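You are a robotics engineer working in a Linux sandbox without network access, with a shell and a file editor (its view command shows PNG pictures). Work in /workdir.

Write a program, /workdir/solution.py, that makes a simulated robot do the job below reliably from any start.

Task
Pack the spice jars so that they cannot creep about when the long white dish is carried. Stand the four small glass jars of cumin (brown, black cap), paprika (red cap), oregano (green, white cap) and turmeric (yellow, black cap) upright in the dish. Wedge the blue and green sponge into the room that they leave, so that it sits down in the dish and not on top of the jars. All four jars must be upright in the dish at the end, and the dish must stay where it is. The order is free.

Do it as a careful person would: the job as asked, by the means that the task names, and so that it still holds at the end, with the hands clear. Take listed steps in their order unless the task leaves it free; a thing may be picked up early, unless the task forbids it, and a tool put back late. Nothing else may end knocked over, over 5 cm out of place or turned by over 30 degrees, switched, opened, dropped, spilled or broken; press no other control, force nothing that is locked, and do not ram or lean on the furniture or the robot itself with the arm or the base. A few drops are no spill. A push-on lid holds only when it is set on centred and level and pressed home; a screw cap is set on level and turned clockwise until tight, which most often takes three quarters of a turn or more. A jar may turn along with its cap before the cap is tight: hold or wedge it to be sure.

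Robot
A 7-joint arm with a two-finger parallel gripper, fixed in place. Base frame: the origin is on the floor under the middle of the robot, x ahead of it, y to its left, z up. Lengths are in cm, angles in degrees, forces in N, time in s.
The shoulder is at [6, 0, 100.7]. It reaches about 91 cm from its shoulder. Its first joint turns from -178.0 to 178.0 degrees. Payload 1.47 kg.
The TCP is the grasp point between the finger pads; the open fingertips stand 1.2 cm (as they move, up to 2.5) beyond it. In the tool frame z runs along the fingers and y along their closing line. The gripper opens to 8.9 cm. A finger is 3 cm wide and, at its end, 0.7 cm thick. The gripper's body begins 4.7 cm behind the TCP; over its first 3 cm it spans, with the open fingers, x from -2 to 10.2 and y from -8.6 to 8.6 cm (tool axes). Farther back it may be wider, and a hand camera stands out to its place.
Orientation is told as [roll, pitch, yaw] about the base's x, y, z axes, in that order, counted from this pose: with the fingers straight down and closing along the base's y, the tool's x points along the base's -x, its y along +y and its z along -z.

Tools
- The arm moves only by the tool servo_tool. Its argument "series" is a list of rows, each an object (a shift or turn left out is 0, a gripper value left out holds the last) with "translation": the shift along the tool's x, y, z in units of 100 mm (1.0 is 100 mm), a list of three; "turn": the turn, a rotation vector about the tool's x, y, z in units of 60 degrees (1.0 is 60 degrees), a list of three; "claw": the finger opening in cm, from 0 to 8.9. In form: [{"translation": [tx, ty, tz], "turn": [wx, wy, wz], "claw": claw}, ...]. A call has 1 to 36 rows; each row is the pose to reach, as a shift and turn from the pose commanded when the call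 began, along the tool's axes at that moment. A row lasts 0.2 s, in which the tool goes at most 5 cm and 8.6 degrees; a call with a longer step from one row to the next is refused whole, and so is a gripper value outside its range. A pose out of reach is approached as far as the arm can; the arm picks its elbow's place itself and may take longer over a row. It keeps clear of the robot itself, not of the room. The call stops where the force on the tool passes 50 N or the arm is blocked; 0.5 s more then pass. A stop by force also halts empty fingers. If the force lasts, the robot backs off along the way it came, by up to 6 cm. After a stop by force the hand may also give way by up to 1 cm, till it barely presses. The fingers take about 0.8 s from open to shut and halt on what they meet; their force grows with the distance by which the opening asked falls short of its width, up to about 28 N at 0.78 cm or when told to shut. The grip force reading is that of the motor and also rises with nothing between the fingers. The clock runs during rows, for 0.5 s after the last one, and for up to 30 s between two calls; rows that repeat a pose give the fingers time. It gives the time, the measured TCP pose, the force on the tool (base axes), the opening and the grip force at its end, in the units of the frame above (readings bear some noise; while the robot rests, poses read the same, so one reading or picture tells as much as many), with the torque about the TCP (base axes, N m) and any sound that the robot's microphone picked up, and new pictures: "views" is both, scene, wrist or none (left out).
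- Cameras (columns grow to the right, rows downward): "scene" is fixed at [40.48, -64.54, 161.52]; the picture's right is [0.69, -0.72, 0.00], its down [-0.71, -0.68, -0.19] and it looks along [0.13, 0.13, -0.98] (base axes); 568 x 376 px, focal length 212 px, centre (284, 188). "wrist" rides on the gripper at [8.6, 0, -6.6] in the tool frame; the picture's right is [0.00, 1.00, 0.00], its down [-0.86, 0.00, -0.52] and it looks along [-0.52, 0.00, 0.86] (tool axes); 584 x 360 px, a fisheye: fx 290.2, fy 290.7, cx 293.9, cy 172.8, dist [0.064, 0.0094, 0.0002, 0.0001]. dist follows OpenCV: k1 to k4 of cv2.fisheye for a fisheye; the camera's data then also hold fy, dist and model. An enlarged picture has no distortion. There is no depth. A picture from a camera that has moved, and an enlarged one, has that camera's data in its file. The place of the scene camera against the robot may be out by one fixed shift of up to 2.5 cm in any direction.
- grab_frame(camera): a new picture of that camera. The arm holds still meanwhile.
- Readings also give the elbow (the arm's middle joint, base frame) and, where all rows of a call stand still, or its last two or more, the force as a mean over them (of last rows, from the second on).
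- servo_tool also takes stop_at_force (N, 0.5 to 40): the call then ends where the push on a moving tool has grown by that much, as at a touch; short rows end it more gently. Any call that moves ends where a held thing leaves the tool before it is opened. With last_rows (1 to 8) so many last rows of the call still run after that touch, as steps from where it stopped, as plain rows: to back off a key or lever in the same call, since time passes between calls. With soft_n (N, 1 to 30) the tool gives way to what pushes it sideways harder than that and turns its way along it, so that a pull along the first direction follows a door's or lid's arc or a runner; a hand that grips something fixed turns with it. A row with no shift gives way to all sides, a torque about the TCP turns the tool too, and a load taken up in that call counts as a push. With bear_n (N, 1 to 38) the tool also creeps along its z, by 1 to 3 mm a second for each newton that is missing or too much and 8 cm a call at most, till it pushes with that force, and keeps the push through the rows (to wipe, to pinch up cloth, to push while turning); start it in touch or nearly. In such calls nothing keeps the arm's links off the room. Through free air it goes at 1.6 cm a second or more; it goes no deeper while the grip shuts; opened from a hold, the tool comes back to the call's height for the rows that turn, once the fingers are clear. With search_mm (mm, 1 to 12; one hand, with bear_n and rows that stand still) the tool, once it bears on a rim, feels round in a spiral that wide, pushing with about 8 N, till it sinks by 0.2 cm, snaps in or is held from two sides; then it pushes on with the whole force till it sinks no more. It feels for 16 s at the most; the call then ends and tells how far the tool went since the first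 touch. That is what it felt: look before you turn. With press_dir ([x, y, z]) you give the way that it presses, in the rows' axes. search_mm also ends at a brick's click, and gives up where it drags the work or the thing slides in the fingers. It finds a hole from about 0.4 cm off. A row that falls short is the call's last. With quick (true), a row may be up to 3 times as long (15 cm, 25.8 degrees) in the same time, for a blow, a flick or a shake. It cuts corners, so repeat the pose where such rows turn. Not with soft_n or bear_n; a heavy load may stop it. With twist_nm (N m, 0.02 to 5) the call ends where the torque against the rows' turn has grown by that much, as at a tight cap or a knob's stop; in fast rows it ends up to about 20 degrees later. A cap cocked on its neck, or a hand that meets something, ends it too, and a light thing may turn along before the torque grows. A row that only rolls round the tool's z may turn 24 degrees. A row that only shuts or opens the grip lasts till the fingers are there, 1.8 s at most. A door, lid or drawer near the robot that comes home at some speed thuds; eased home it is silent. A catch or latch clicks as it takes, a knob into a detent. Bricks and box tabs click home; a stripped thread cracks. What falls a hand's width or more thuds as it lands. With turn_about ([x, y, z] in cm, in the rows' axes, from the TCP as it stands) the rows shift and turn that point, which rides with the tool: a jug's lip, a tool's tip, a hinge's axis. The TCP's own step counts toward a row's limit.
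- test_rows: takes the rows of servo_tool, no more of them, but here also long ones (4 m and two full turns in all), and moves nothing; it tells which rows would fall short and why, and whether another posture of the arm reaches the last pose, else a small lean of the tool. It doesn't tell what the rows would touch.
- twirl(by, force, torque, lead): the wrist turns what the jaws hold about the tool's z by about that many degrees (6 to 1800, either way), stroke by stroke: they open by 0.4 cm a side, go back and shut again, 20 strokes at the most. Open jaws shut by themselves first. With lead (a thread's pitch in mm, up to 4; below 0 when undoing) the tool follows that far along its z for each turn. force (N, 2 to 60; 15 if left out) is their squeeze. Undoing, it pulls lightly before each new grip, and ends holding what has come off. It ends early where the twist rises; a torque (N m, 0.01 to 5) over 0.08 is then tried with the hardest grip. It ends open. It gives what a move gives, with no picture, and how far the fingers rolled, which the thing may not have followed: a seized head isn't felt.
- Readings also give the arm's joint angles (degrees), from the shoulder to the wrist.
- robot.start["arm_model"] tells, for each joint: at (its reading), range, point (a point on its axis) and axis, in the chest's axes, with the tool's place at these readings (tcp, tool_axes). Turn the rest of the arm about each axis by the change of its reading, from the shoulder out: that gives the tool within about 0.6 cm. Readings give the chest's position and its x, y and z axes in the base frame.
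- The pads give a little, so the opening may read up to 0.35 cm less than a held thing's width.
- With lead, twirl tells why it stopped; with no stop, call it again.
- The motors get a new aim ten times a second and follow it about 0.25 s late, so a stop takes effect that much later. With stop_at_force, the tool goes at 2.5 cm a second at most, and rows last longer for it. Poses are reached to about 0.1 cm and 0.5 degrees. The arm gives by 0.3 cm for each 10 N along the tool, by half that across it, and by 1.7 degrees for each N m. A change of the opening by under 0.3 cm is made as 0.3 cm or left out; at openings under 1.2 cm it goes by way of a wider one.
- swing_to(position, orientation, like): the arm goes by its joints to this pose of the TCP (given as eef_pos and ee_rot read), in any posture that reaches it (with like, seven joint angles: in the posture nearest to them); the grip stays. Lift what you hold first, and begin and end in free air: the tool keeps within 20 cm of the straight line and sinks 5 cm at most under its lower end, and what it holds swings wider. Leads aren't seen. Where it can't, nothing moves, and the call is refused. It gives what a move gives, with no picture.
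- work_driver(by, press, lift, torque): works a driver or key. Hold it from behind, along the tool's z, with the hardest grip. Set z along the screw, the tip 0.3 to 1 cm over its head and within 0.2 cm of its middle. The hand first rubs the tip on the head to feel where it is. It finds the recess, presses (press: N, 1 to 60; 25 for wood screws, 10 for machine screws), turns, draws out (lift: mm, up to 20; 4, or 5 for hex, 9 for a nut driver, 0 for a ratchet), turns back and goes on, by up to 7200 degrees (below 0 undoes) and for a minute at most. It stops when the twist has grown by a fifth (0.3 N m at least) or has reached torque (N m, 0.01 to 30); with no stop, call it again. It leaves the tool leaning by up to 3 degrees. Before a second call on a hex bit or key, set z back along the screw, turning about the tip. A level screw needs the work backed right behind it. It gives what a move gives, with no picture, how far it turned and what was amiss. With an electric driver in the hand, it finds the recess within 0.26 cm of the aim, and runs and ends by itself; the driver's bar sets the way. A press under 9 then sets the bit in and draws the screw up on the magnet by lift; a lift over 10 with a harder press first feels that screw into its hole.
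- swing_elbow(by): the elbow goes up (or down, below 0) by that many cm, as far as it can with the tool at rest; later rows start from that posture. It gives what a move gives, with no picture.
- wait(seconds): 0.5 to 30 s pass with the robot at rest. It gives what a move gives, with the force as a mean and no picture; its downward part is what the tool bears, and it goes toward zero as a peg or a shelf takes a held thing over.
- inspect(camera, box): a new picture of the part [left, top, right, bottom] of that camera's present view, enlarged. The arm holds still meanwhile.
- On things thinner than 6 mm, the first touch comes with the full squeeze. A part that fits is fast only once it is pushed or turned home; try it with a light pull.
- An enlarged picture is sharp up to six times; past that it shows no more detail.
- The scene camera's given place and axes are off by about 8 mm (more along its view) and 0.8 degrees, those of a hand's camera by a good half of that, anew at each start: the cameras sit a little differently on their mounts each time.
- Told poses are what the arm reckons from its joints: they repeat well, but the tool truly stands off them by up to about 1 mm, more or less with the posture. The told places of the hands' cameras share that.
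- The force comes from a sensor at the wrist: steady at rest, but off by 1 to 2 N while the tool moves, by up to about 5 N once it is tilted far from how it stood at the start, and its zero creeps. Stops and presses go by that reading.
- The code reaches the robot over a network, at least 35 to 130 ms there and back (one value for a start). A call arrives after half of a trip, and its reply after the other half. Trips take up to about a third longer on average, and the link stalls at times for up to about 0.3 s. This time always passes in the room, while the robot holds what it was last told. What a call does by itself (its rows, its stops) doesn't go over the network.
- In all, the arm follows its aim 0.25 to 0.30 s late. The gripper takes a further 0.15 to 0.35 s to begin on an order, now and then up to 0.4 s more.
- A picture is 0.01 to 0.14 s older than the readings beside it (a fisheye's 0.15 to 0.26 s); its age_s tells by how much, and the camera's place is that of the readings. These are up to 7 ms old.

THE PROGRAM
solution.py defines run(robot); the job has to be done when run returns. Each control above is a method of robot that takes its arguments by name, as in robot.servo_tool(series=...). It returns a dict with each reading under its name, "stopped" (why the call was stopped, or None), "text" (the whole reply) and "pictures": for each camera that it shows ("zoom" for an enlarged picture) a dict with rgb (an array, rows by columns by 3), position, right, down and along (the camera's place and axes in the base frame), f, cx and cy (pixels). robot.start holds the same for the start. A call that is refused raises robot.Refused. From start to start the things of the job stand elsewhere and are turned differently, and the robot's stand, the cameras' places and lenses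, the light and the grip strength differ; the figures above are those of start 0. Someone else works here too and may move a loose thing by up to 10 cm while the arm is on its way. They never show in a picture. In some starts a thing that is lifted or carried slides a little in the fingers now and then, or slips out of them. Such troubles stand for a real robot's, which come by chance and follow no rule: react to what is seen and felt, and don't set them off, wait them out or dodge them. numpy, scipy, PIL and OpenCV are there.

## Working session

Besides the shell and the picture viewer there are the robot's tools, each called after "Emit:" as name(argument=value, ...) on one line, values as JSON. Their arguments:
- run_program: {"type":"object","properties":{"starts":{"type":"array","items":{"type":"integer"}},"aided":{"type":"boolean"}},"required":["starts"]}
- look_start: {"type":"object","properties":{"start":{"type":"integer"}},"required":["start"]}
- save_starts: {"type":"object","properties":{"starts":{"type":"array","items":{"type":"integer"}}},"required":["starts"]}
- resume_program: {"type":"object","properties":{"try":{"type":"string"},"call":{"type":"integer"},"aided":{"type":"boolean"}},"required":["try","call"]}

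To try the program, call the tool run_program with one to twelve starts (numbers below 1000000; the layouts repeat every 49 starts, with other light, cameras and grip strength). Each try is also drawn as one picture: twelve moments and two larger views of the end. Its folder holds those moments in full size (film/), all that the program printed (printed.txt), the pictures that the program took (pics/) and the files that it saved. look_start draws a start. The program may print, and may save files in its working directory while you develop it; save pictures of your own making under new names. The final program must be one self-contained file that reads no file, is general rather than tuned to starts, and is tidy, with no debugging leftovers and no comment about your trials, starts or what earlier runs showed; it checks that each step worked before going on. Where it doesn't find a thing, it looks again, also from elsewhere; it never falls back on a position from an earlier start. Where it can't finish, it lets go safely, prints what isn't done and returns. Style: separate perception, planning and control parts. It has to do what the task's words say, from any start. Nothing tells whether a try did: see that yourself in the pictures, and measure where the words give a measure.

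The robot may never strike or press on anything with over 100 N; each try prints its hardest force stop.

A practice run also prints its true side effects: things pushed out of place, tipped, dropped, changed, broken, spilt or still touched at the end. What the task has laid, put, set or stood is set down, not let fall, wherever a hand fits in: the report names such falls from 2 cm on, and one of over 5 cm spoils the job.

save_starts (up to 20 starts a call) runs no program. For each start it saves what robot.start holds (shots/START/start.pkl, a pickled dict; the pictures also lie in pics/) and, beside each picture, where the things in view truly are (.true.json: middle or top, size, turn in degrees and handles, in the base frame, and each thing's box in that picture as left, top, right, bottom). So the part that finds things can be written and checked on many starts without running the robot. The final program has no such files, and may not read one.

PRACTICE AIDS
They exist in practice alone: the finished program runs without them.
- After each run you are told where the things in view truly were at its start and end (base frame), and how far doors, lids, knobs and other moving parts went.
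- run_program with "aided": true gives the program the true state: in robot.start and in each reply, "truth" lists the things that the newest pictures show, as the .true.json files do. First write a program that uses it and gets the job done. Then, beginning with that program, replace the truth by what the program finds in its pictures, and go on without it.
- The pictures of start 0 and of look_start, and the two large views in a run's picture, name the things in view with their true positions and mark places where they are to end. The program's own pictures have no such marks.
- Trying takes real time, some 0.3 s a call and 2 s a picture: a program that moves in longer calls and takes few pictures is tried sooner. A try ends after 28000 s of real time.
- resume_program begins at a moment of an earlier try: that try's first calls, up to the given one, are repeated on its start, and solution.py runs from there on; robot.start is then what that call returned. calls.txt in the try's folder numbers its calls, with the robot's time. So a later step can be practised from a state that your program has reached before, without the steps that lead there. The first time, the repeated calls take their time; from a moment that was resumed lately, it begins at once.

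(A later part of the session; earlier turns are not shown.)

```bash
cd /workdir && cat src/c_plan.py
```

```text
# =============================================================================
# Planning
# =============================================================================

UPPER_ARM, FOREARM, WRIST_OFFSET, HAND_LENGTH = 29.8, 35.1, 7.6, 24.7
WRIST_REACH = (24.0, 64.0)                  # usable distances from shoulder to wrist
MAX_WRIST_TURN = 140.0
LEANS = np.arange(0, 61, 6.0)

JAR_GRIP_DEPTH = 3.1                        # TCP below the cap's top: the pads reach the glass
JAR_OPENINGS, JAR_RELEASE = (7.6, 6.2), 5.3
SPONGE_GRIP_DEPTH = 1.7                     # fingertips below its top: they stay above the dish's rim
SPONGE_OPENING, SPONGE_GRIP = 8.9, 4.5
CARRY_LIFTS = (3.2, 4.3, 8.6, 12.2)         # over the rim, the sponge, a carton, the jars
LOW_LIFT, LIFT_COST = 4.5, 0.8              # a carry costs so much for each cm that it goes higher
CRUISE_HEIGHT = 16.5                        # of the empty hand's TCP over the table
LANE = DISH_INNER[1] - JAR_RADIUS - 0.05    # of a packed jar from the dish's long axis
FIRST_ROW = JAR_RADIUS + 0.05 - DISH_INNER[0]
SLOTS = ((0, -1), (0, 1), (1, 1), (1, -1))  # (row, lane), in the order of filling
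HOMES = tuple(FIRST_ROW + 2 * JAR_RADIUS * row for row, _ in SLOTS)
LAST_ROW_LIMIT = -0.4                       # beyond it the sponge would not fit in behind a jar
GAP_COSTS = (1.5, 6.0)                      # per cm that a jar stops short: as a rule, and if room is scarce
WEDGE_ANGLE = 31.0                          # of the wedged sponge against the dish
WEDGE_LAG = 2.5                             # by which the soft sponge stays behind the hand
WEDGE_SQUEEZE = 0.35                        # by which it is pressed into the jars


def load_points(thing, grip):
    """The outline of a thing in the tool frame, once it is gripped at that pose."""
    layers = [at_height(thing.footprint(), z) for z in np.linspace(thing.base, thing.top, 3)]
    return (np.vstack(layers) - grip[:3]) @ tool_axes(grip)


def wrist_place(pose):
    along = tool_axes(pose)[..., 2]
    axis_point = pose[..., :3] - HAND_LENGTH * along
    outward = axis_point - SHOULDER
    outward = outward - along * np.sum(outward * along, axis=-1, keepdims=True)
    return axis_point - WRIST_OFFSET * outward / norm(outward)[..., None]


def reach_margin(pose):
    """Positive where the arm gets to the pose without coming near its limits."""
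    span = norm(wrist_place(pose) - SHOULDER)
    margin = np.minimum(span - WRIST_REACH[0], WRIST_REACH[1] - span)
    return np.minimum(margin, (MAX_WRIST_TURN - np.abs(wrist_turn(pose))) / 10)


def within_reach(pose):
    """The pose, drawn toward the shoulder as far as the arm's length needs."""
    pose = np.array(pose)
    while norm(wrist_place(pose) - SHOULDER) > WRIST_REACH[1] and radius(pose) > 30:
        pose[:2] -= 0.25 * direction(azimuth(pose))
    return pose


def arm_points(pose):
    """Points along the middle of the arm's links, with the elbow up."""
    wrist = wrist_place(pose)
    span = norm(wrist - SHOULDER)[..., None]
    line = (wrist - SHOULDER) / span
    above = UP - line * line[..., 2:]
    along = (UPPER_ARM ** 2 - FOREARM ** 2 + span ** 2) / (2 * span)
    height = np.sqrt(np.maximum(UPPER_ARM ** 2 - along ** 2, 0))
    elbow = SHOULDER + along * line + height * above / norm(above)[..., None]
    flange = pose[..., :3] - 17.0 * tool_axes(pose)[..., 2]
    return np.stack([(SHOULDER + 2 * elbow) / 3, elbow, (3 * elbow + wrist) / 4, (elbow + wrist) / 2,
                     (elbow + 3 * wrist) / 4, wrist, (wrist + flange) / 2, flange], axis=-2)


def clearance(poses, points, obstacles, link_radius=6.0):
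    """For each pose, the least distance of the tool-frame points and the arm from the obstacles."""
    placed = poses[..., None, :3] + points @ np.swapaxes(tool_axes(poses), -1, -2)
    arm = arm_points(poses)
    result = np.full(poses.shape[:-1], 9.0)
    for obstacle in obstacles:
        result = np.minimum(result, obstacle.distance(arm).min(axis=-1) - link_radius)
        near = norm(poses[..., :2] - obstacle.xy) < 30
        if near.any():
            result[near] = np.minimum(result[near], obstacle.distance(placed[near]).min(axis=-1))
    return result


def path_cost(world, paths, checks, least):
    """The cost of each of the paths [path, step, pose]; infinite if out of reach or too close.

    checks lists (steps, tool-frame points, obstacles) that have to stay `least` apart.
    """
    reach = reach_margin(paths).min(axis=-1)
    room = np.where(reach >= 0, 9.0, -1.0)
    for steps, points, obstacles in checks:
        alive = room >= least
        room[alive] = np.minimum(room[alive], clearance(paths[alive][:, steps], points, obstacles).min(axis=-1))
    cost = (np.abs(paths[:, 0, 4]) / 12 + np.abs(wrist_turn(paths)).max(axis=-1) / 120
            + 0.4 * np.maximum(2.0 - reach, 0) + 2.0 * np.maximum(least + 0.8 - room, 0))
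    for mishap in world.mishaps:
        cost += 3.0 * (norm(wrap(paths - mishap) / [2, 2, 2, 20, 8]) < 1).any(axis=-1)
    return np.where(room >= least, cost, np.inf)


def hover_pose(world, pose):
    """The pose drawn back along the fingers until the hand is above everything."""
    return backed_off(pose, np.maximum(world.table_z + CRUISE_HEIGHT - pose[..., 2:3], 0))


def with_retreat(world, grips):
    """The paths that lead from the gripping poses back to their hover poses."""
    return np.linspace(grips, hover_pose(world, grips), 6, axis=-2)


@dataclass
class Pick:
    grip: np.ndarray
    opening: float
    cost: float


@dataclass
class Put:
    """Poses with the load on its support: it comes down at the first and is let go at the last."""
    path: np.ndarray
    cost: float
    shoved: dict = field(default_factory=dict)      # the jars that it pushes on, with their new places


@dataclass
class Transfer:
    thing: object
    pick: Pick
    put: Put
    purpose: str
    carry_cost: float = 0.0

    @property
    def cost(self):
        return self.pick.cost + self.carry_cost + self.put.cost


@dataclass
class Layout:
    """The packing's own frame: u runs from the jars' end to the free end, the sponge twists toward v.

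    The jars stand in two lanes. Where the fingers or the arm's length keep a jar from its home,
    it stops short, at most at its limit of u, and the next jar or the sponge pushes it on.
    """
    heading: float      # of u, roughly
    side: int
    gap_cost: float
    limits: tuple = (LAST_ROW_LIMIT - 2 * JAR_RADIUS,) * 2 + (LAST_ROW_LIMIT,) * 2

    def yaw(self, dish):
        return self.heading + wrap(dish.yaw - self.heading, 180)

    def to_world(self, dish, uv):
        return dish.xy + (np.asarray(uv) * [1, self.side]) @ turn_matrix(self.yaw(dish)).T

    def to_local(self, dish, xy):
        return (xy - dish.xy) @ turn_matrix(self.yaw(dish)) * [1, self.side]

    def filled(self, world):
        """The jars that stand properly in the lanes, by slot."""
        filled = {}
        for jar in sorted(world.jars, key=lambda jar: self.to_local(world.dish, jar.xy)[0]):
            u, v = self.to_local(world.dish, jar.xy)
            free = [slot for slot in SLOTS if slot not in filled and slot[1] * v > 0]
            if free and abs(abs(v) - LANE) < 0.7 and FIRST_ROW - 0.8 < u < self.limits[SLOTS.index(free[0])] + 0.8:
                filled[free[0]] = jar
        return filled

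    def packed(self, world):
        return list(self.filled(world).values())

    def block(self, world, us=HOMES):
        """Jars set into the slots one after the other, at these values of u."""
        set_at = dict(zip(SLOTS, us))
        places = [(min(u, set_at.get((row + 1, lane), np.inf) - 2 * JAR_RADIUS), LANE * lane)
                  for (row, lane), u in set_at.items()]
        return [Jar(self.to_world(world.dish, uv), world.table_z + DISH_FLOOR) for uv in places]


def jar_picks(world, jar):
    """For each lean that works, the best way to grip the jar."""
    headings = azimuth(jar.xy) + np.arange(-120, 121, 10.0)
    others, picks = world.things(without=[jar]), {}
    for lean in LEANS:
        grips = make_pose(jar.xy, jar.top - JAR_GRIP_DEPTH, headings, lean)
        paths = np.concatenate([with_retreat(world, grips), raised(grips, CARRY_LIFTS[0])[:, None]], axis=1)
        for penalty, opening in enumerate(JAR_OPENINGS):
            costs = path_cost(world, paths, [(slice(None), hand_points(opening), others)], 0.5) + penalty
            best = np.argmin(costs)
            if costs[best] < (picks[lean].cost if lean in picks else np.inf):
                picks[lean] = Pick(grips[best], opening, costs[best])
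    return picks


def after_shove(things, shoved):
    return [replace(thing, xy=shoved[thing]) if thing in shoved else thing for thing in things]


def jar_put(world, jar, track, base, lean, least, shoved):
    """The best way to lower a jar at the first place of the track and slide it to the last."""
    headings = azimuth(track[-1]) + np.arange(-130, 131, 5.0)
    slide = make_pose(track, base + JAR_HEIGHT - JAR_GRIP_DEPTH, headings[:, None], lean)
    paths = np.concatenate([raised(slide[:, :1], CARRY_LIFTS[0]), slide, with_retreat(world, slide[:, -1])], axis=1)
    before, count = world.things(without=[jar]), len(track) + 1
    after = after_shove(before, shoved)
    costs = path_cost(world, paths, [(slice(count, None), hand_points(JAR_RELEASE + 0.2), after),
                                     (slice(1, count), hand_points(2 * JAR_RADIUS), after),
                                     (slice(0, 2), hand_points(2 * JAR_RADIUS), before)], least)
    best = np.argmin(costs)
    return Put(slide[best], costs[best], shoved)


def slot_put(world, layout, jar, lean):
    """How a jar gets into the next slot. It comes down clear of walls and jars and slides along its lane."""
    filled, dish = layout.filled(world), world.dish
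    index, (row, lane) = next((index, slot) for index, slot in enumerate(SLOTS) if slot not in filled)
    ahead, others = filled.get((row - 1, lane)), [other for other in world.jars if other is not jar]
    home, best = HOMES[index] + 0.1 * row, Put(None, np.inf)
    for u in np.arange(home, max(layout.limits[index], home) + 0.01, 0.6):
        if best.cost < layout.gap_cost * (u - home):
            break
        for start in np.arange(u + 1.2, 9, 0.5):
            entry = layout.to_world(dish, (start, lane * (LANE - 0.8)))
            if all(norm(entry - other.xy) > 2 * JAR_RADIUS + 1.3 for other in others):
                break
        track = np.vstack([entry, layout.to_world(dish, np.linspace([start - 0.8, lane * LANE], [u, lane * LANE], 4))])
        shoves = ahead is not None and layout.to_local(dish, ahead.xy)[0] > u - 2 * JAR_RADIUS
        shoved = {ahead: layout.to_world(dish, (u - 2 * JAR_RADIUS, lane * LANE))} if shoves else {}
        if all(norm(track - other.xy).min() > 2 * JAR_RADIUS - 0.3 for other in after_shove(others, shoved)):
            put = jar_put(world, jar, track, world.table_z + DISH_FLOOR, lean, 0.25, shoved)
            best = min(best, replace(put, cost=put.cost + layout.gap_cost * (u - home)), key=lambda put: put.cost)
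    return best


def free_spots(world, thing, margin, room):
    """Places on the table with that much room around them and within easy reach, nearest first."""
    grid = np.stack(np.meshgrid(np.arange(-20, 80, 2.0), np.arange(-80, 80, 2.0)), axis=-1).reshape(-1, 2)
    grid = grid[(world.depth_on_table(grid) > margin) & (np.abs(radius(grid) - 48) < 17)]
    points = at_height(grid, world.table_z)
    grid = grid[np.min([other.distance(points) for other in world.things(without=[thing])], axis=0) > room]
    return grid[np.argsort(norm(grid - thing.xy) + np.maximum(radius(grid) - 56, 0) * 3)]


def jar_transfer(world, layout, jar):
    """The best way to move the jar straight into the next slot, or None."""
    best = None
    for lean, pick in jar_picks(world, jar).items():
        if best is None or pick.cost + lean / 12 < best.cost:
            best = cheaper(world, best, Transfer(jar, pick, slot_put(world, layout, jar, lean), "pack"))
    return best


def jar_relay(world, jar):
    """A way to set the jar down nearer the robot, where it can be gripped anew, or None."""
    picks = sorted(jar_picks(world, jar).values(), key=lambda pick: pick.cost)
    spots = free_spots(world, jar, JAR_RADIUS, 6.5)
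    for spot in spots[norm(spots - jar.xy) > 4][:12]:
        for pick in picks[:2]:
            put = jar_put(world, jar, spot[None], world.table_z, pick.grip[4], 1.0, {})
            transfer = cheaper(world, None, Transfer(jar, pick, put, "relay"))
            if transfer:
                return transfer
    return None


def sponge_poses(xy, yaw, top, hold):
    """Hand poses for the sponge at xy with its +x end toward yaw, held at (shift along it, lean)."""
    shift, lean = hold
    lowest_corner = direction(abs(lean)) @ [fingertip_reach(SPONGE_GRIP), 1.55]
    return make_pose(xy + shift * direction(yaw), top - SPONGE_GRIP_DEPTH + lowest_corner, yaw, lean)


def hold_cost(hold):
    """The least that picking and putting the sponge costs with that hold."""
    return abs(hold[0]) / 3 + abs(hold[1]) / 6


SPONGE_HOLDS = sorted(((shift, lean) for lean in np.arange(-30, 43, 6.0) for shift in (0, 1, -1, 2, -2)),
                      key=hold_cost)


def sponge_pick(world, hold):
    """The better of the two ways to take that hold of the sponge."""
    sponge = world.sponge
    grips = sponge_poses(sponge.xy, sponge.yaw + np.array([0.0, 180.0]), sponge.top, hold)
    paths = np.concatenate([with_retreat(world, grips), raised(grips, CARRY_LIFTS[0])[:, None]], axis=1)
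    tall = world.things(without=[sponge, world.dish])
    costs = path_cost(world, paths, [(slice(None), hand_points(SPONGE_OPENING), tall)], 0.6)
    best = np.argmin(costs)
    return Pick(grips[best], SPONGE_OPENING, costs[best] + abs(hold[0]) / 3)


def touching_u(angle, jars_uv):
    """How near to the packed end the sponge's middle comes, at that angle, before it touches a jar."""
    us = np.arange(10, -3, -0.02)
    offsets = (jars_uv - np.column_stack([us, 0 * us])[:, None]) @ turn_matrix(angle)
    distances = rectangle_distance(offsets, np.subtract(SPONGE_HALF, 0.3)) - 0.3
    return us[np.argmax(distances.min(axis=1) < JAR_RADIUS)]


def wedge_track(world, layout, first_angle):
    """Rows (u, angle) for the sponge's middle: where it comes down, the push and the twist."""
    standing = layout.to_local(world.dish, np.array([jar.xy for jar in layout.packed(world)]))
    home = layout.to_local(world.dish, np.array([jar.xy for jar in layout.block(world)]))
    push = np.linspace(touching_u(first_angle, standing) + 0.8, touching_u(first_angle, home) - WEDGE_SQUEEZE, 3)
    twist = [(touching_u(angle, home) - WEDGE_SQUEEZE, angle + WEDGE_LAG * angle / WEDGE_ANGLE)
             for angle in np.linspace(first_angle, WEDGE_ANGLE, 5)[1:]]
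    return np.array([(u, first_angle) for u in push] + twist)


def wedge_put(world, layout, hold, tracks):
    """The best way to wedge the sponge in with that hold."""
< truncated lines 315-321 >
...  paths.append(np.vstack([raised(slide[0], CARRY_LIFTS[0]), slide, with_retreat(world, slide[-1])]))
    paths, count = np.array(paths), len(tracks[0]) + 1
    standing = world.things(without=[world.sponge, world.dish])
    shoved = {layout.filled(world)[slot]: home.xy for slot, home in zip(SLOTS, layout.block(world))}
    pushed = after_shove(standing, shoved)
    costs = path_cost(world, paths, [(slice(count, None), hand_points(SPONGE_OPENING), pushed),
                                     (slice(3, count), hand_points(SPONGE_GRIP + 0.4), pushed),
                                     (slice(0, 2), hand_points(SPONGE_GRIP + 0.4), standing)], 0.45)
    costs += np.repeat([track[0, 1] / 20 for track in tracks], 2)
    best = np.argmin(costs)
    return Put(paths[best, 1:count], costs[best], shoved)


def wedge_puts(world, layout):
    """Yields the holds with which the sponge can be wedged in, easy ones first, each with its way."""
    tracks = [wedge_track(world, layout, angle) for angle in (0.0, 12.0)]
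    for hold in SPONGE_HOLDS:
        put = wedge_put(world, layout, hold, tracks)
        if np.isfinite(put.cost):
            yield hold, put


def can_take_sponge(world, layout):
    """Whether the hand gets to the sponge with one of the holds that can wedge it in."""
    return any(np.isfinite(sponge_pick(world, hold).cost) for hold, _ in wedge_puts(world, layout))


def sponge_transfer(world, layout):
    """The best way to take the sponge from where it lies and wedge it in, or None."""
    best = None
    for hold, put in wedge_puts(world, layout):
        if best and best.cost < hold_cost(hold) + 0.5:
            break
        best = cheaper(world, best, Transfer(world.sponge, sponge_pick(world, hold), put, "wedge"))
    return best


def finished_block(world, layout):
    """The world as it will be once the jars stand in their lanes."""
    trodden = world.trodden + [jar.footprint() for jar in world.jars]
    return replace(world, jars=layout.block(world, layout.limits), trodden=trodden)


def sponge_relay(world, layout):
    """A way to lay the sponge where the packed jars will not keep the hand from wedging it in, or None."""
    later = finished_block(world, layout)
    later_puts = dict(islice(wedge_puts(later, layout), 3))
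    picks = {hold: sponge_pick(world, hold) for hold in SPONGE_HOLDS}
    hold = min(picks, key=lambda hold: picks[hold].cost)
    if not later_puts or not np.isfinite(picks[hold].cost):
        return None
    tall = world.things(without=[world.sponge, world.dish])
    spots = free_spots(world, world.sponge, 3.5, 6.5)
    spots = spots[norm(spots - world.sponge.xy) > 3]
    for spot in spots[np.argsort(norm(spots - layout.to_world(world.dish, (3.0, 0.0))))][:60]:
        yaws = azimuth(spot) + np.arange(-90, 91, 30.0)
        grips = sponge_poses(spot, yaws, world.table_z + SPONGE_HEIGHT, hold)
        costs = path_cost(world, with_retreat(world, grips), [(slice(None), hand_points(SPONGE_OPENING), tall)], 1.0)
        for index in np.argsort(costs)[:min(np.isfinite(costs).sum(), 3)]:
            laid = replace(later, sponge=replace(world.sponge, xy=spot, yaw=yaws[index], base=world.table_z))
            wedgings = [Transfer(laid.sponge, sponge_pick(laid, later_hold), put, "wedge")
                        for later_hold, put in later_puts.items()]
            wedging = min(wedgings, key=lambda transfer: transfer.cost)
            relay = Transfer(world.sponge, picks[hold], Put(grips[index][None], costs[index]), "relay")
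            if wedging.pick.cost < 6 and cheaper(laid, None, wedging) and cheaper(world, None, relay):
                return relay
    return None


def rehearse(world, layout):
    """Fills the slots and wedges the sponge in thought; gives the cost and the layout with its limits."""
    us, cost = [], 0.0
    for _ in SLOTS:
        partly = replace(world, jars=layout.block(world, us), sponge=None)
        best = Put(None, np.inf)
        for lean in LEANS:
            if lean / 6 < best.cost:
                put = slot_put(partly, layout, None, lean)
                best = min(best, Put(put.path, put.cost + lean / 12), key=lambda put: put.cost)
        if best.path is None:
            return np.inf, layout
        us.append(layout.to_local(world.dish, best.path[-1, :2])[0])
        cost += best.cost
    layout = replace(layout, limits=tuple(np.add(us, [0.1, 0.7, 0.7, 0.7])))
    later = finished_block(world, layout)
    wedge = min((put.cost for _, put in islice(wedge_puts(later, layout), 4)), default=np.inf)
    direct = sponge_transfer(later, layout) if np.isfinite(wedge) else None
    return cost + min(direct.cost if direct else np.inf, wedge + 8.0), layout


def choose_layout(world):
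    for gap_cost in GAP_COSTS:
        layouts = [Layout(world.dish.yaw + turn, side, gap_cost) for turn in (0, 180) for side in (1, -1)]
        cost, layout = min((rehearse(world, layout) for layout in layouts), key=lambda rehearsal: rehearsal[0])
        if np.isfinite(cost):
            return layout
    raise Trouble("the hand cannot work at either end of the dish")


def next_transfer(world, layout):
    """What to move next, and how."""
    loose = [jar for jar in world.jars if jar not in layout.packed(world)]
    if not loose:
        transfer = sponge_transfer(world, layout) or sponge_relay(world, layout)
        if transfer is None:
            raise Trouble("the hand finds no way to take the sponge and wedge it in")
        return transfer
    if world.dish.flat_distance(world.sponge.xy) < 0 or not can_take_sponge(finished_block(world, layout), layout):
        transfer = sponge_relay(world, layout)
        if transfer:
            return transfer
    loose.sort(key=lambda jar: (world.dish.flat_distance(jar.xy) > 5, -radius(jar.xy)))
    for plan in (lambda jar: jar_transfer(world, layout, jar), lambda jar: jar_relay(world, jar)):
        transfers = []
        for transfer in filter(None, map(plan, loose)):
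            if transfer.carry_cost == 0:
                return transfer
            transfers.append(transfer)
        if transfers:
            return min(transfers, key=lambda transfer: transfer.cost)
    raise Trouble("the hand finds no way to move another jar into the dish")


def is_wedged(world, layout, play):
    """Whether the jars stand at home, within that play, and the sponge is jammed between the walls behind them."""
    packed, sponge = layout.packed(world), world.sponge
    if len(packed) < JAR_COUNT:
        return False
    us = np.sort([layout.to_local(world.dish, jar.xy)[0] for jar in packed])
    gaps = np.sort([sponge.flat_distance(jar.xy) - JAR_RADIUS for jar in packed])
    twist = abs(wrap(sponge.yaw - world.dish.yaw, 180))
    return bool((us - np.sort(HOMES)).max() < play and gaps[1] < 0.35 and -4 < twist - WEDGE_ANGLE < 7
                and abs(layout.to_local(world.dish, sponge.xy)[1]) < 0.7)


def carried(thing, grip, pose):
    """The thing, gripped at one pose, as it stands once the hand is at the other."""
    turn = pose[3] - grip[3]
    return replace(thing, xy=pose[:2] + turn_matrix(turn) @ (thing.xy - grip[:2]), yaw=thing.yaw + turn)


def grip_following(grip, planned, thing):
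    """The grip, planned for a thing's earlier place, moved along with it."""
    turn = thing.yaw - planned.yaw if thing.kind != "jar" else 0.0
    xy = thing.xy + turn_matrix(turn) @ (grip[:2] - planned.xy)
    return make_pose(xy, grip[2] + thing.base - planned.base, grip[3] + turn, grip[4])


def rim_distance(dish, thing):
    """How far the thing's foot keeps from the dish's wall, inside or outside; below 0 if it is over it."""
    distances = dish.flat_distance(thing.footprint())
    return max(distances.min(), DISH_INNER[0] - DISH_OUTER[0] - distances.max())


def refuges(world, thing, grip, trail, from_start):
    """Indices of a few poses of the trail, some way apart, below which there is room to set the thing down."""
    chosen = [0] if from_start else []
    for index in range(len(trail))[::1 if from_start else -1]:
        there = carried(thing, grip, trail[index])
        foot = at_height(there.footprint(), world.table_z)
        rooms = [other.distance(foot).min() for other in world.things(without=[world.dish])]
        apart = all(norm(trail[index][:2] - trail[other][:2]) > 5 for other in chosen)
        if apart and min(rooms + [rim_distance(world.dish, there)]) > 1.0:
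            chosen.append(index)
    return chosen[:3] or [0]


def carry_stages(world, thing, grip, path):
    """Splits the path where the grip is checked: so often that a slipped jar cannot drag the dish far."""
    stages, start = [], 0
    for index in range(1, len(path)):
        room = rim_distance(world.dish, carried(thing, grip, path[start])) if thing.kind == "jar" else np.inf
        if index == len(path) - 1 or norm(path[index + 1, :2] - path[start, :2]) > np.clip(room + 1.3, 1.6, 12):
            stages.append(path[start + 1:index + 1])
            start = index
    return stages


def poses_along(places, start, goal, count):
    """Evenly spaced poses along the polylines [line, corner, xy], turning from start to goal."""
    lengths = np.cumsum(norm(np.diff(places, axis=1, prepend=places[:, :1])) + 1e-6, axis=1)
    share = np.linspace(0, 1, count)
    xy = np.array([[np.interp(share * length[-1], length, line[:, k]) for k in (0, 1)]
                   for line, length in zip(places, lengths)]).transpose(0, 2, 1)
    turn = np.interp(share, [0.15, 0.85], [wrist_turn(start), wrist_turn(goal)])
    return make_pose(xy, np.interp(share, [0, 1], [start[2], goal[2]]), azimuth(xy) + turn,
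                     np.interp(share, [0, 1], [start[4], goal[4]]))


def detours(world, ends):
    """Polylines [line, corner, xy] from one end to the other by way of a place on the table, short ones first."""
    axes = [np.arange(low - 16, high + 16, 3.0) for low, high in zip(ends.min(axis=0), ends.max(axis=0))]
    vias = np.stack(np.meshgrid(*axes), axis=-1).reshape(-1, 2)
    vias = np.vstack([ends.mean(axis=0), vias[world.depth_on_table(vias) > 0]])
    lines = np.stack(np.broadcast_arrays(ends[0], vias, ends[1]), axis=1)
    return lines[np.argsort(norm(np.diff(lines, axis=1)).sum(axis=1), kind="stable")]


def carry_path(world, thing, grip, goal):
    """Poses that carry a thing from right above the grip to right above the goal, as low as can be; or None.

    The way leads around what stands on the table rather than over it, so that a thing that
    slips out has not far to fall.
    """
    opening = 2 * JAR_RADIUS if thing.kind == "jar" else SPONGE_GRIP + 0.4
    points = np.vstack([hand_points(opening), load_points(thing, grip)])
    tall = world.things(without=[thing, world.dish])
    ends = np.array([grip[:2], goal[:2]])
    lines = detours(world, ends)
    for lift in CARRY_LIFTS:
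        height = grip[2] - thing.base + world.table_z + lift
        start, end = raised(grip, height - grip[2]), raised(goal, height - goal[2])
        low_points = points[height + points @ tool_axes(grip)[2] < world.table_z + JAR_HEIGHT + 2.5]
        paths = poses_along(lines, start, end, 41)
        paths = paths[reach_margin(paths).min(axis=1) >= -0.2]
        at_ends = np.maximum(clearance(np.array([start, end]), low_points, tall) - 0.15, 0.1)
        for margin in (1.5, 0.7):
            wanted = np.minimum((at_ends + 0.2 * norm(paths[..., None, :2] - ends)).min(axis=-1), margin)
            for path, room in zip(paths, wanted):
                if all((clearance(path[::step], low_points, tall) >= room[::step]).all() for step in (6, 1)):
                    return path
    return None


def with_carry(world, transfer):
    """The transfer with what it costs that its way leads high up; infinite if there is no way."""
    route = carry_path(world, transfer.thing, transfer.pick.grip, transfer.put.path[0])
    lift = np.inf if route is None else route[0, 2] - transfer.pick.grip[2]
    return replace(transfer, carry_cost=LIFT_COST * max(lift - LOW_LIFT, 0))


def cheaper(world, best, transfer):
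    """The one that costs less, its carry included, of the best transfer so far (or None) and a new one."""
    least = best.cost if best else np.inf
    if transfer.cost < least:
        transfer = with_carry(world, transfer)
    return transfer if transfer.cost < least else best


def cruise_path(start, goal):
    """Poses for the empty hand between two poses that are above everything."""
    def polar(pose):
        return np.array([azimuth(pose), radius(pose), pose[2], wrist_turn(pose), pose[4]])
    angle, distance, z, turn, lean = np.linspace(polar(start), polar(goal), 21).T
    poses = make_pose(SHOULDER[:2] + distance[:, None] * direction(angle), z, angle + turn, lean)
    return np.array([within_reach(pose) for pose in poses[1:-1]] + [goal])


def look_pose(target, distance, turn=0.0, lean=31.0):
    """The pose from which the hand camera sees the target, between and ahead of the fingers."""
    pose = make_pose(target[:2], target[2], azimuth(target) + turn, lean)
    sight = np.array([-np.sin(np.radians(29)), 0, np.cos(np.radians(29))])
    pose[:3] -= tool_axes(pose) @ (np.array([8.6, 0, -6.6]) + distance * sight)
    return within_reach(pose)


def close_looks(xy, z, distance):
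    """Poses that see a place from above and then from either side."""
    target, outward_lean = np.append(xy, z), np.interp(radius(xy), [62, 90], [31, 55])
    return [look_pose(target, distance, turn, lean) for turn, lean in ((0, outward_lean), (80, 16), (-80, 16))]


def calibration_looks(world):
    """Poses that see the same things from different sides, near and far."""
    poses = [] if world.dish is None else close_looks(world.dish.xy, world.dish.top, 32.0)
    if world.jars:
        jar = min(world.jars[:3], key=lambda jar: abs(radius(jar.xy) - 45))
        grips = [make_pose(jar.xy, jar.top - JAR_GRIP_DEPTH, azimuth(jar.xy) + turn, lean)
                 for turn, lean in ((-110, 0), (0, 0), (0, 40), (110, 0))]
        poses += [within_reach(hover_pose(world, grip)) for grip in grips]
    return poses


def sweeps(pose):
    """Rounds of poses that together see all within the arm's reach, beginning on this pose's side."""
    side = -1 if azimuth(pose) > 0 else 1
    for count, ring, distance, lean in ((5, 50, 60, 46), (6, 64, 50, 48), (5, 40, 46, 31)):
        angles = side * 36.0 * (np.arange(count) - (count - 1) / 2)
        yield [look_pose(np.append(SHOULDER[:2] + ring * direction(angle), TABLE_Z), distance, lean=lean)
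               for angle in angles]
        side = -side


def ready_poses(pose):
    """Poses high over the table and near this one, with the camera facing outward."""
    return [make_pose(SHOULDER[:2] + distance * direction(angle), TABLE_Z + height, angle, lean)
            for distance, height, lean in ((42, 34, 20), (38, 28, 0), (50, 34, 20))
            for angle in azimuth(pose) + np.array([0, -20, 20, -40, 40])]
```

```bash
cd /workdir && cat src/d_ctrl.py
```

```text
# =============================================================================
# Control
# =============================================================================

MAX_ROWS, ROW_TURN = 36, 8.0
FAST, CARRY, LIFT, SLOW, SLIDE, CREEP = 4.6, 2.6, 1.0, 0.5, 0.3, 0.22       # cm per row
TOUCH_FORCE, BUMP_FORCE = 3.5, 7.0
MAX_SAG = 0.9           # of a load in the fingers; a touch higher up may be the dish's rim
MAX_WINDING = 42.0      # of the shoulder's joints away from the posture with the elbow up
SWING_HEIGHT = 30.0     # of the hand over the table, when the arm changes its posture
LOOK_SPACING = 6.0      # of the pictures along a carry
MAX_LOOKS = 40


def measured_frame(reading):
    axes = Rotation.from_euler("xyz", reading["ee_rot"], degrees=True).as_matrix() @ TOOL_DOWN
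    return np.array(reading["eef_pos"], float), axes


def rows_through(poses, step):
    """Poses along the path, one for each row, no farther apart than a row may go."""
    poses = np.array(poses)
    poses[:, 3] = np.degrees(np.unwrap(np.radians(poses[:, 3])))
    change = np.diff(poses, axis=0)
    turn_step = min(ROW_TURN, ROW_TURN * step)
    effort = np.maximum(norm(change[:, :3]) / step, norm(change[:, 3:]) / turn_step)
    effort = np.concatenate([[0], np.cumsum(effort + 1e-9)])
    marks = np.linspace(0, effort[-1], int(np.ceil(effort[-1])) + 1)[1:]
    return np.column_stack([np.interp(marks, effort, column) for column in poses.T])


class Arm:
    """Moves the hand along poses. Rows count from the commanded pose, so that pose is tracked."""

    def __init__(self, robot):
        self.robot = robot
        self.reading = robot.start
        self.position, self.axes = measured_frame(robot.start)

    @property
    def pose(self):
        across, along = self.axes[:, 1], self.axes[:, 2]
        heading = bearing(across) + 90
        return make_pose(self.position[:2], self.position[2], heading,
                         np.degrees(np.arctan2(along[:2] @ direction(heading), -along[2])))

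    @property
    def gap(self):
        return self.reading["finger_gap"]

    def would_wind_up(self, goal):
        """Whether the shoulder's joints may creep round to their limits, if rows take the hand to the goal."""
        angles = self.reading["joint angles"]
        return max(0.7 * abs(angles[0] - azimuth(goal)), abs(angles[2])) > MAX_WINDING

    def holds(self, thing):
        """Whether the fingers have the sponge, or the jar by its glass."""
        if thing.kind == "jar":
            return abs(self.gap - 2 * JAR_RADIUS + 0.05) < 0.3
        return self.is_loaded() and self.gap < SPONGE_GRIP + 1.0

    def is_loaded(self):
        """Whether anything is between the fingers."""
        return self.gap > 3.0 and self.reading["finger_force"] > 1.5

    def note(self, reading, goal):
        """Takes in a reading; true if the goal was reached."""
        self.reading = reading
        position, axes = measured_frame(reading)
        turn = Rotation.from_matrix(axes @ tool_axes(goal).T).as_rotvec()
        reached = not reading["stopped"] and norm(position - goal[:3]) < 0.6 and norm(turn) < np.radians(3)
        trust = 0.25 if reached else 1.0
        self.position = goal[:3] + trust * (position - goal[:3])
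        self.axes = Rotation.from_rotvec(trust * turn).as_matrix() @ tool_axes(goal)
        return reached

    def run_rows(self, poses, claw=None, **options):
        series = []
        for pose in poses:
            turn = Rotation.from_matrix(self.axes.T @ tool_axes(pose)).as_rotvec(degrees=True)
            series.append({"translation": ((pose[:3] - self.position) @ self.axes / 10).tolist(),
                           "turn": (turn / 60).tolist()})
            if claw is not None:
                series[-1]["claw"] = float(claw)
        return self.note(self.robot.servo_tool(series=series, **options), poses[-1])

    def follow(self, poses, step, claw=None, picture=False, **options):
        """Goes through the poses; false if the arm stopped or fell short on the way."""
        rows = list(rows_through([self.pose, *poses], step))
        rows += rows[-1:] * (2 if picture else 0)
        batches = np.array_split(np.array(rows), int(np.ceil(len(rows) / MAX_ROWS)))
        for batch in batches:
            if picture and batch is batches[-1]:
                options["views"] = "wrist"
            if not self.run_rows(batch, claw, **options):
                return False
        return True

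    def hold_still(self, rows=2, claw=None, **options):
        self.run_rows([self.pose] * rows, claw, **options)

    def set_fingers(self, opening):
        self.hold_still(3, opening)

    def feel_down(self, lowest):
        """Lowers the hand until it meets something, to that height at most; true if it did."""
        self.follow([raised(self.pose, lowest - self.pose[2])], CREEP, stop_at_force=TOUCH_FORCE)
        return bool(self.reading["stopped"])

    def picture(self):
        """A picture of the hand camera at rest, with the reading that belongs to it."""
        if "wrist" not in self.reading.get("pictures", {}) or self.reading["stopped"]:
            self.hold_still(views="wrist")
        return self.reading

    def swing(self, poses):
        """Swings to the first of the poses that it can, with the elbow up and the last joint near its middle."""
        for pose in poses:
            orientation = Rotation.from_matrix(tool_axes(pose) @ TOOL_DOWN.T).as_euler("xyz", degrees=True)
            try:
                reading = self.robot.swing_to(position=pose[:3].tolist(), orientation=orientation.tolist(),
                                              like=[float(azimuth(pose)), -10, 0, 100, 0, 80, 0])
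            except self.robot.Refused:
                continue
            if self.note(reading, pose):
                return
        raise Trouble("the arm cannot get into its working posture")


class Scout:
    """Takes the hand camera, with the hand empty, to where it has to look."""

    def __init__(self, arm, eyes):
        self.arm, self.eyes, self.world = arm, eyes, eyes.world

    def look_from(self, goal, claw=SPONGE_OPENING, focus=None):
        """Goes over everything to the goal and looks; false if the arm did not get all the way."""
        for again in (False, True):
            if again or self.arm.would_wind_up(goal):
                self.cruise(ready_poses(self.arm.pose)[0])
                self.unwind(goal)
            reached = self.cruise(goal, claw=claw, picture=True)
            if reached or norm(self.arm.pose[:3] - goal[:3]) < 4:
                break
        self.eyes.see(self.arm.picture(), focus=focus)
        return reached

    def cruise(self, goal, **options):
        start = hover_pose(self.world, self.arm.pose)
        return self.arm.follow([start, *cruise_path(start, goal)], FAST, **options)

    def unwind(self, goal):
        """Swings the arm, high over the table, into its working posture on the goal's side."""
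        if self.arm.pose[2] < self.world.table_z + SWING_HEIGHT:
            self.arm.follow([raised(self.arm.pose, 8.0)], FAST)
        self.arm.swing(ready_poses(goal))

    def survey(self):
        """Finds the things and calibrates the camera on them."""
        self.unwind(self.arm.pose)
        for poses in sweeps(self.arm.pose):
            for pose in poses:
                self.look_from(pose)
            self.eyes.balance()
            self.eyes.find()
            if self.world.dish and self.world.jars:
                break
        else:
            raise Trouble(f"{' and '.join(self.eyes.missing())} cannot be found")
        for pose in calibration_looks(self.world):
            self.look_from(pose)
        self.eyes.calibrate()
        self.eyes.find()
        self.make_sure()
        self.eyes.find()
        self.world.trodden += [thing.footprint() for thing in self.world.things() if thing not in self.eyes.unchecked]

    def bears_out(self, thing):
        """Whether a close look shows the thing where it is thought to be."""
        for pose in close_looks(thing.xy, thing.top, 30.0):
            self.look_from(pose, focus=thing)
            if thing not in self.eyes.unchecked:
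                return True
        return False

    def make_sure(self):
        """Looks until all things are found and their places are borne out."""
        eyes = self.eyes
        search = [pose for poses in sweeps(self.arm.pose) for pose in poses]
        for _ in range(MAX_LOOKS):
            if eyes.unchecked:
                thing = min(eyes.unchecked, key=lambda thing: norm(thing.xy - self.arm.pose[:2]))
                if self.bears_out(thing):
                    continue
                eyes.drop(thing, views_kept=3)
                search = close_looks(thing.xy, self.world.table_z, 48.0) + search
            elif not eyes.missing():
                return
            elif search:
                self.look_from(search.pop(0))
            else:
                break
            eyes.find()
        raise Trouble(f"{' and '.join(eyes.missing()) or 'one of the things'} cannot be found")


class Mishap(Exception):
    """A step of a transfer went wrong in a way that can be made good."""


class Porter:
    """Carries out transfers and checks each step of them."""

    def __init__(self, arm, eyes, scout):
        self.arm, self.eyes, self.scout, self.world = arm, eyes, scout, eyes.world
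        self.thing = None       # the thing in the hand, as it stood when it was gripped
        self.grip = None        # the pose at which that was
        self.trail = []         # the poses that it has been carried through
        self.touches = []       # the heights over the ground at which it has touched down too early

    def move(self, transfer):
        """Moves the thing, or after a mishap leaves it somewhere safe and gives false. The hand ends empty."""
        try:
            self.carry(self.take(transfer))
            self.set_down(transfer.put.path)
            self.eyes.expect(transfer.put.shoved)
            done = True
        except Mishap as mishap:
            print(f"Moving the {transfer.thing.kind}: {mishap}; trying anew.")
            self.set_aside()
            done = False
        self.let_go()
        return done

    def fail_at(self, pose, text):
        """The mishap; later plans will avoid that pose."""
        self.world.mishaps.append(pose)
        return Mishap(text)

    def take(self, transfer):
        """Looks at the thing from right above, grips it and gives the route to carry it along."""
        arm, thing, pick = self.arm, transfer.thing, transfer.pick
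        planned = replace(thing)
        if not self.scout.look_from(hover_pose(self.world, pick.grip), pick.opening, focus=thing):
            raise self.fail_at(pick.grip, "the hand did not get over it")
        if self.eyes.upset:
            raise Mishap("something is not where it was")
        grip = grip_following(pick.grip, planned, thing)
        route = carry_path(self.world, thing, grip, transfer.put.path[0])
        if route is None:
            raise self.fail_at(pick.grip, "there is no free way to carry it")
        self.eyes.question(thing)
        if not arm.follow([hover_pose(self.world, grip), grip], SLOW, stop_at_force=BUMP_FORCE):
            raise self.fail_at(pick.grip, "the hand was stopped on its way down")
        self.eyes.drop(thing)
        self.thing, self.grip, self.trail, self.touches = thing, grip, [route[0]], []
        arm.set_fingers(0.0 if thing.kind == "jar" else SPONGE_GRIP)
        if not arm.holds(thing):
            raise Mishap("the fingers did not get hold of it")
        return route

    def carry(self, route):
        """Follows the route, checking the grip after every stage and the view every few centimetres."""
        stages, looked_from = [route[:1]] + carry_stages(self.world, self.thing, self.grip, route), route[0]
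        for index, stage in enumerate(stages):
            look = stage is stages[-1] or norm(stage[-1, :2] - looked_from[:2]) > LOOK_SPACING
            reached = self.arm.follow(stage, CARRY if index else LIFT, picture=look)
            self.trail += [*stage[:np.argmin(norm(stage[:, :2] - self.arm.pose[:2]))], self.arm.pose]
            if not self.arm.holds(self.thing):
                raise Mishap("it slipped")
            if not reached:
                raise self.fail_at(stage[-1], "the arm was stopped")
            if look:
                looked_from = stage[-1]
                self.eyes.see(self.arm.picture(), load=load_points(self.thing, self.grip))
                if self.eyes.upset:
                    raise Mishap("something is not where it was")

    def set_down(self, path):
        """Lowers the load at the path's first pose and slides it along, just clear of its support."""
        arm = self.arm
        if arm.pose[2] > path[0, 2] + CARRY_LIFTS[0]:
            arm.follow([raised(path[0], CARRY_LIFTS[0] - 0.4)], SLOW, stop_at_force=TOUCH_FORCE)
        touched = arm.reading["stopped"] or arm.feel_down(path[0, 2] - 0.8)
        height = arm.pose[2] - path[0, 2]
        if not arm.holds(self.thing):
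            raise Mishap("it slipped")
        if not touched or height > MAX_SAG:
            self.touches.append(height)
            raise self.fail_at(path[0], "it did not come down on the ground")
        if len(path) > 1:
            slide = raised(path, height + (0.15 if self.thing.kind == "jar" else 0.03))
            arm.follow(slide[:1], CREEP)
            arm.follow(slide, SLIDE, stop_at_force=2 * BUMP_FORCE)
            arm.feel_down(arm.pose[2] - 1.0)

    def retrace(self, start, end):
        """Follows the trail from one of its poses to another, high enough for a load that has sagged."""
        height = 1.0 if self.arm.holds(self.thing) else DISH_HEIGHT + 0.8
        poses = raised(np.array(self.trail)[np.arange(start, end, np.sign(end - start)).tolist() + [end]], height)
        self.arm.follow(poses[:1], LIFT)
        self.arm.follow(poses, CARRY)

    def set_aside(self):
        """Sets whatever is in the fingers down on its trail: where it came from, or nearby if it is slipping.

        Where it touches early it may stand on the dish's rim, so another place is tried; if it
        touches as early there, it has only sagged in the fingers.
        """
        arm = self.arm
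        if self.thing is None or not arm.is_loaded():
            return
        ground, here = self.grip[2] - self.thing.base + self.world.table_z, len(self.trail) - 1
        for refuge in refuges(self.world, self.thing, self.grip, self.trail, from_start=arm.holds(self.thing)):
            if refuge != here:
                self.retrace(here, refuge)
            if arm.is_loaded():
                arm.feel_down(ground - 0.8)
            height, here = arm.pose[2] - ground, refuge
            level = height < MAX_SAG or any(abs(height - other) < 0.3 for other in self.touches)
            if level or not arm.holds(self.thing):
                return
            self.touches.append(height)

    def let_go(self):
        """Opens the fingers and draws the hand back above everything."""
        if self.thing is not None:
            thing, self.thing = carried(self.thing, self.grip, self.arm.pose), None
            self.eyes.add(thing)
            if thing.kind == "jar":
                self.arm.set_fingers(JAR_RELEASE)
                self.arm.follow([backed_off(self.arm.pose, 2.6)], LIFT)
            else:
                self.release_sponge(thing)
        self.arm.follow([hover_pose(self.world, self.arm.pose)], CARRY)

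    def release_sponge(self, sponge):
        """Rises only a little at first, and puts the sponge back if it has come up with the fingers."""
        arm, pose = self.arm, self.arm.pose
        for again in range(3):
            if again:
                arm.follow([pose], SLOW, stop_at_force=BUMP_FORCE)
            arm.set_fingers(SPONGE_OPENING)
            arm.follow([backed_off(pose, 2.8)], LIFT, picture=True)
            if self.eyes.shows_lying(arm.picture(), sponge):
                return
```

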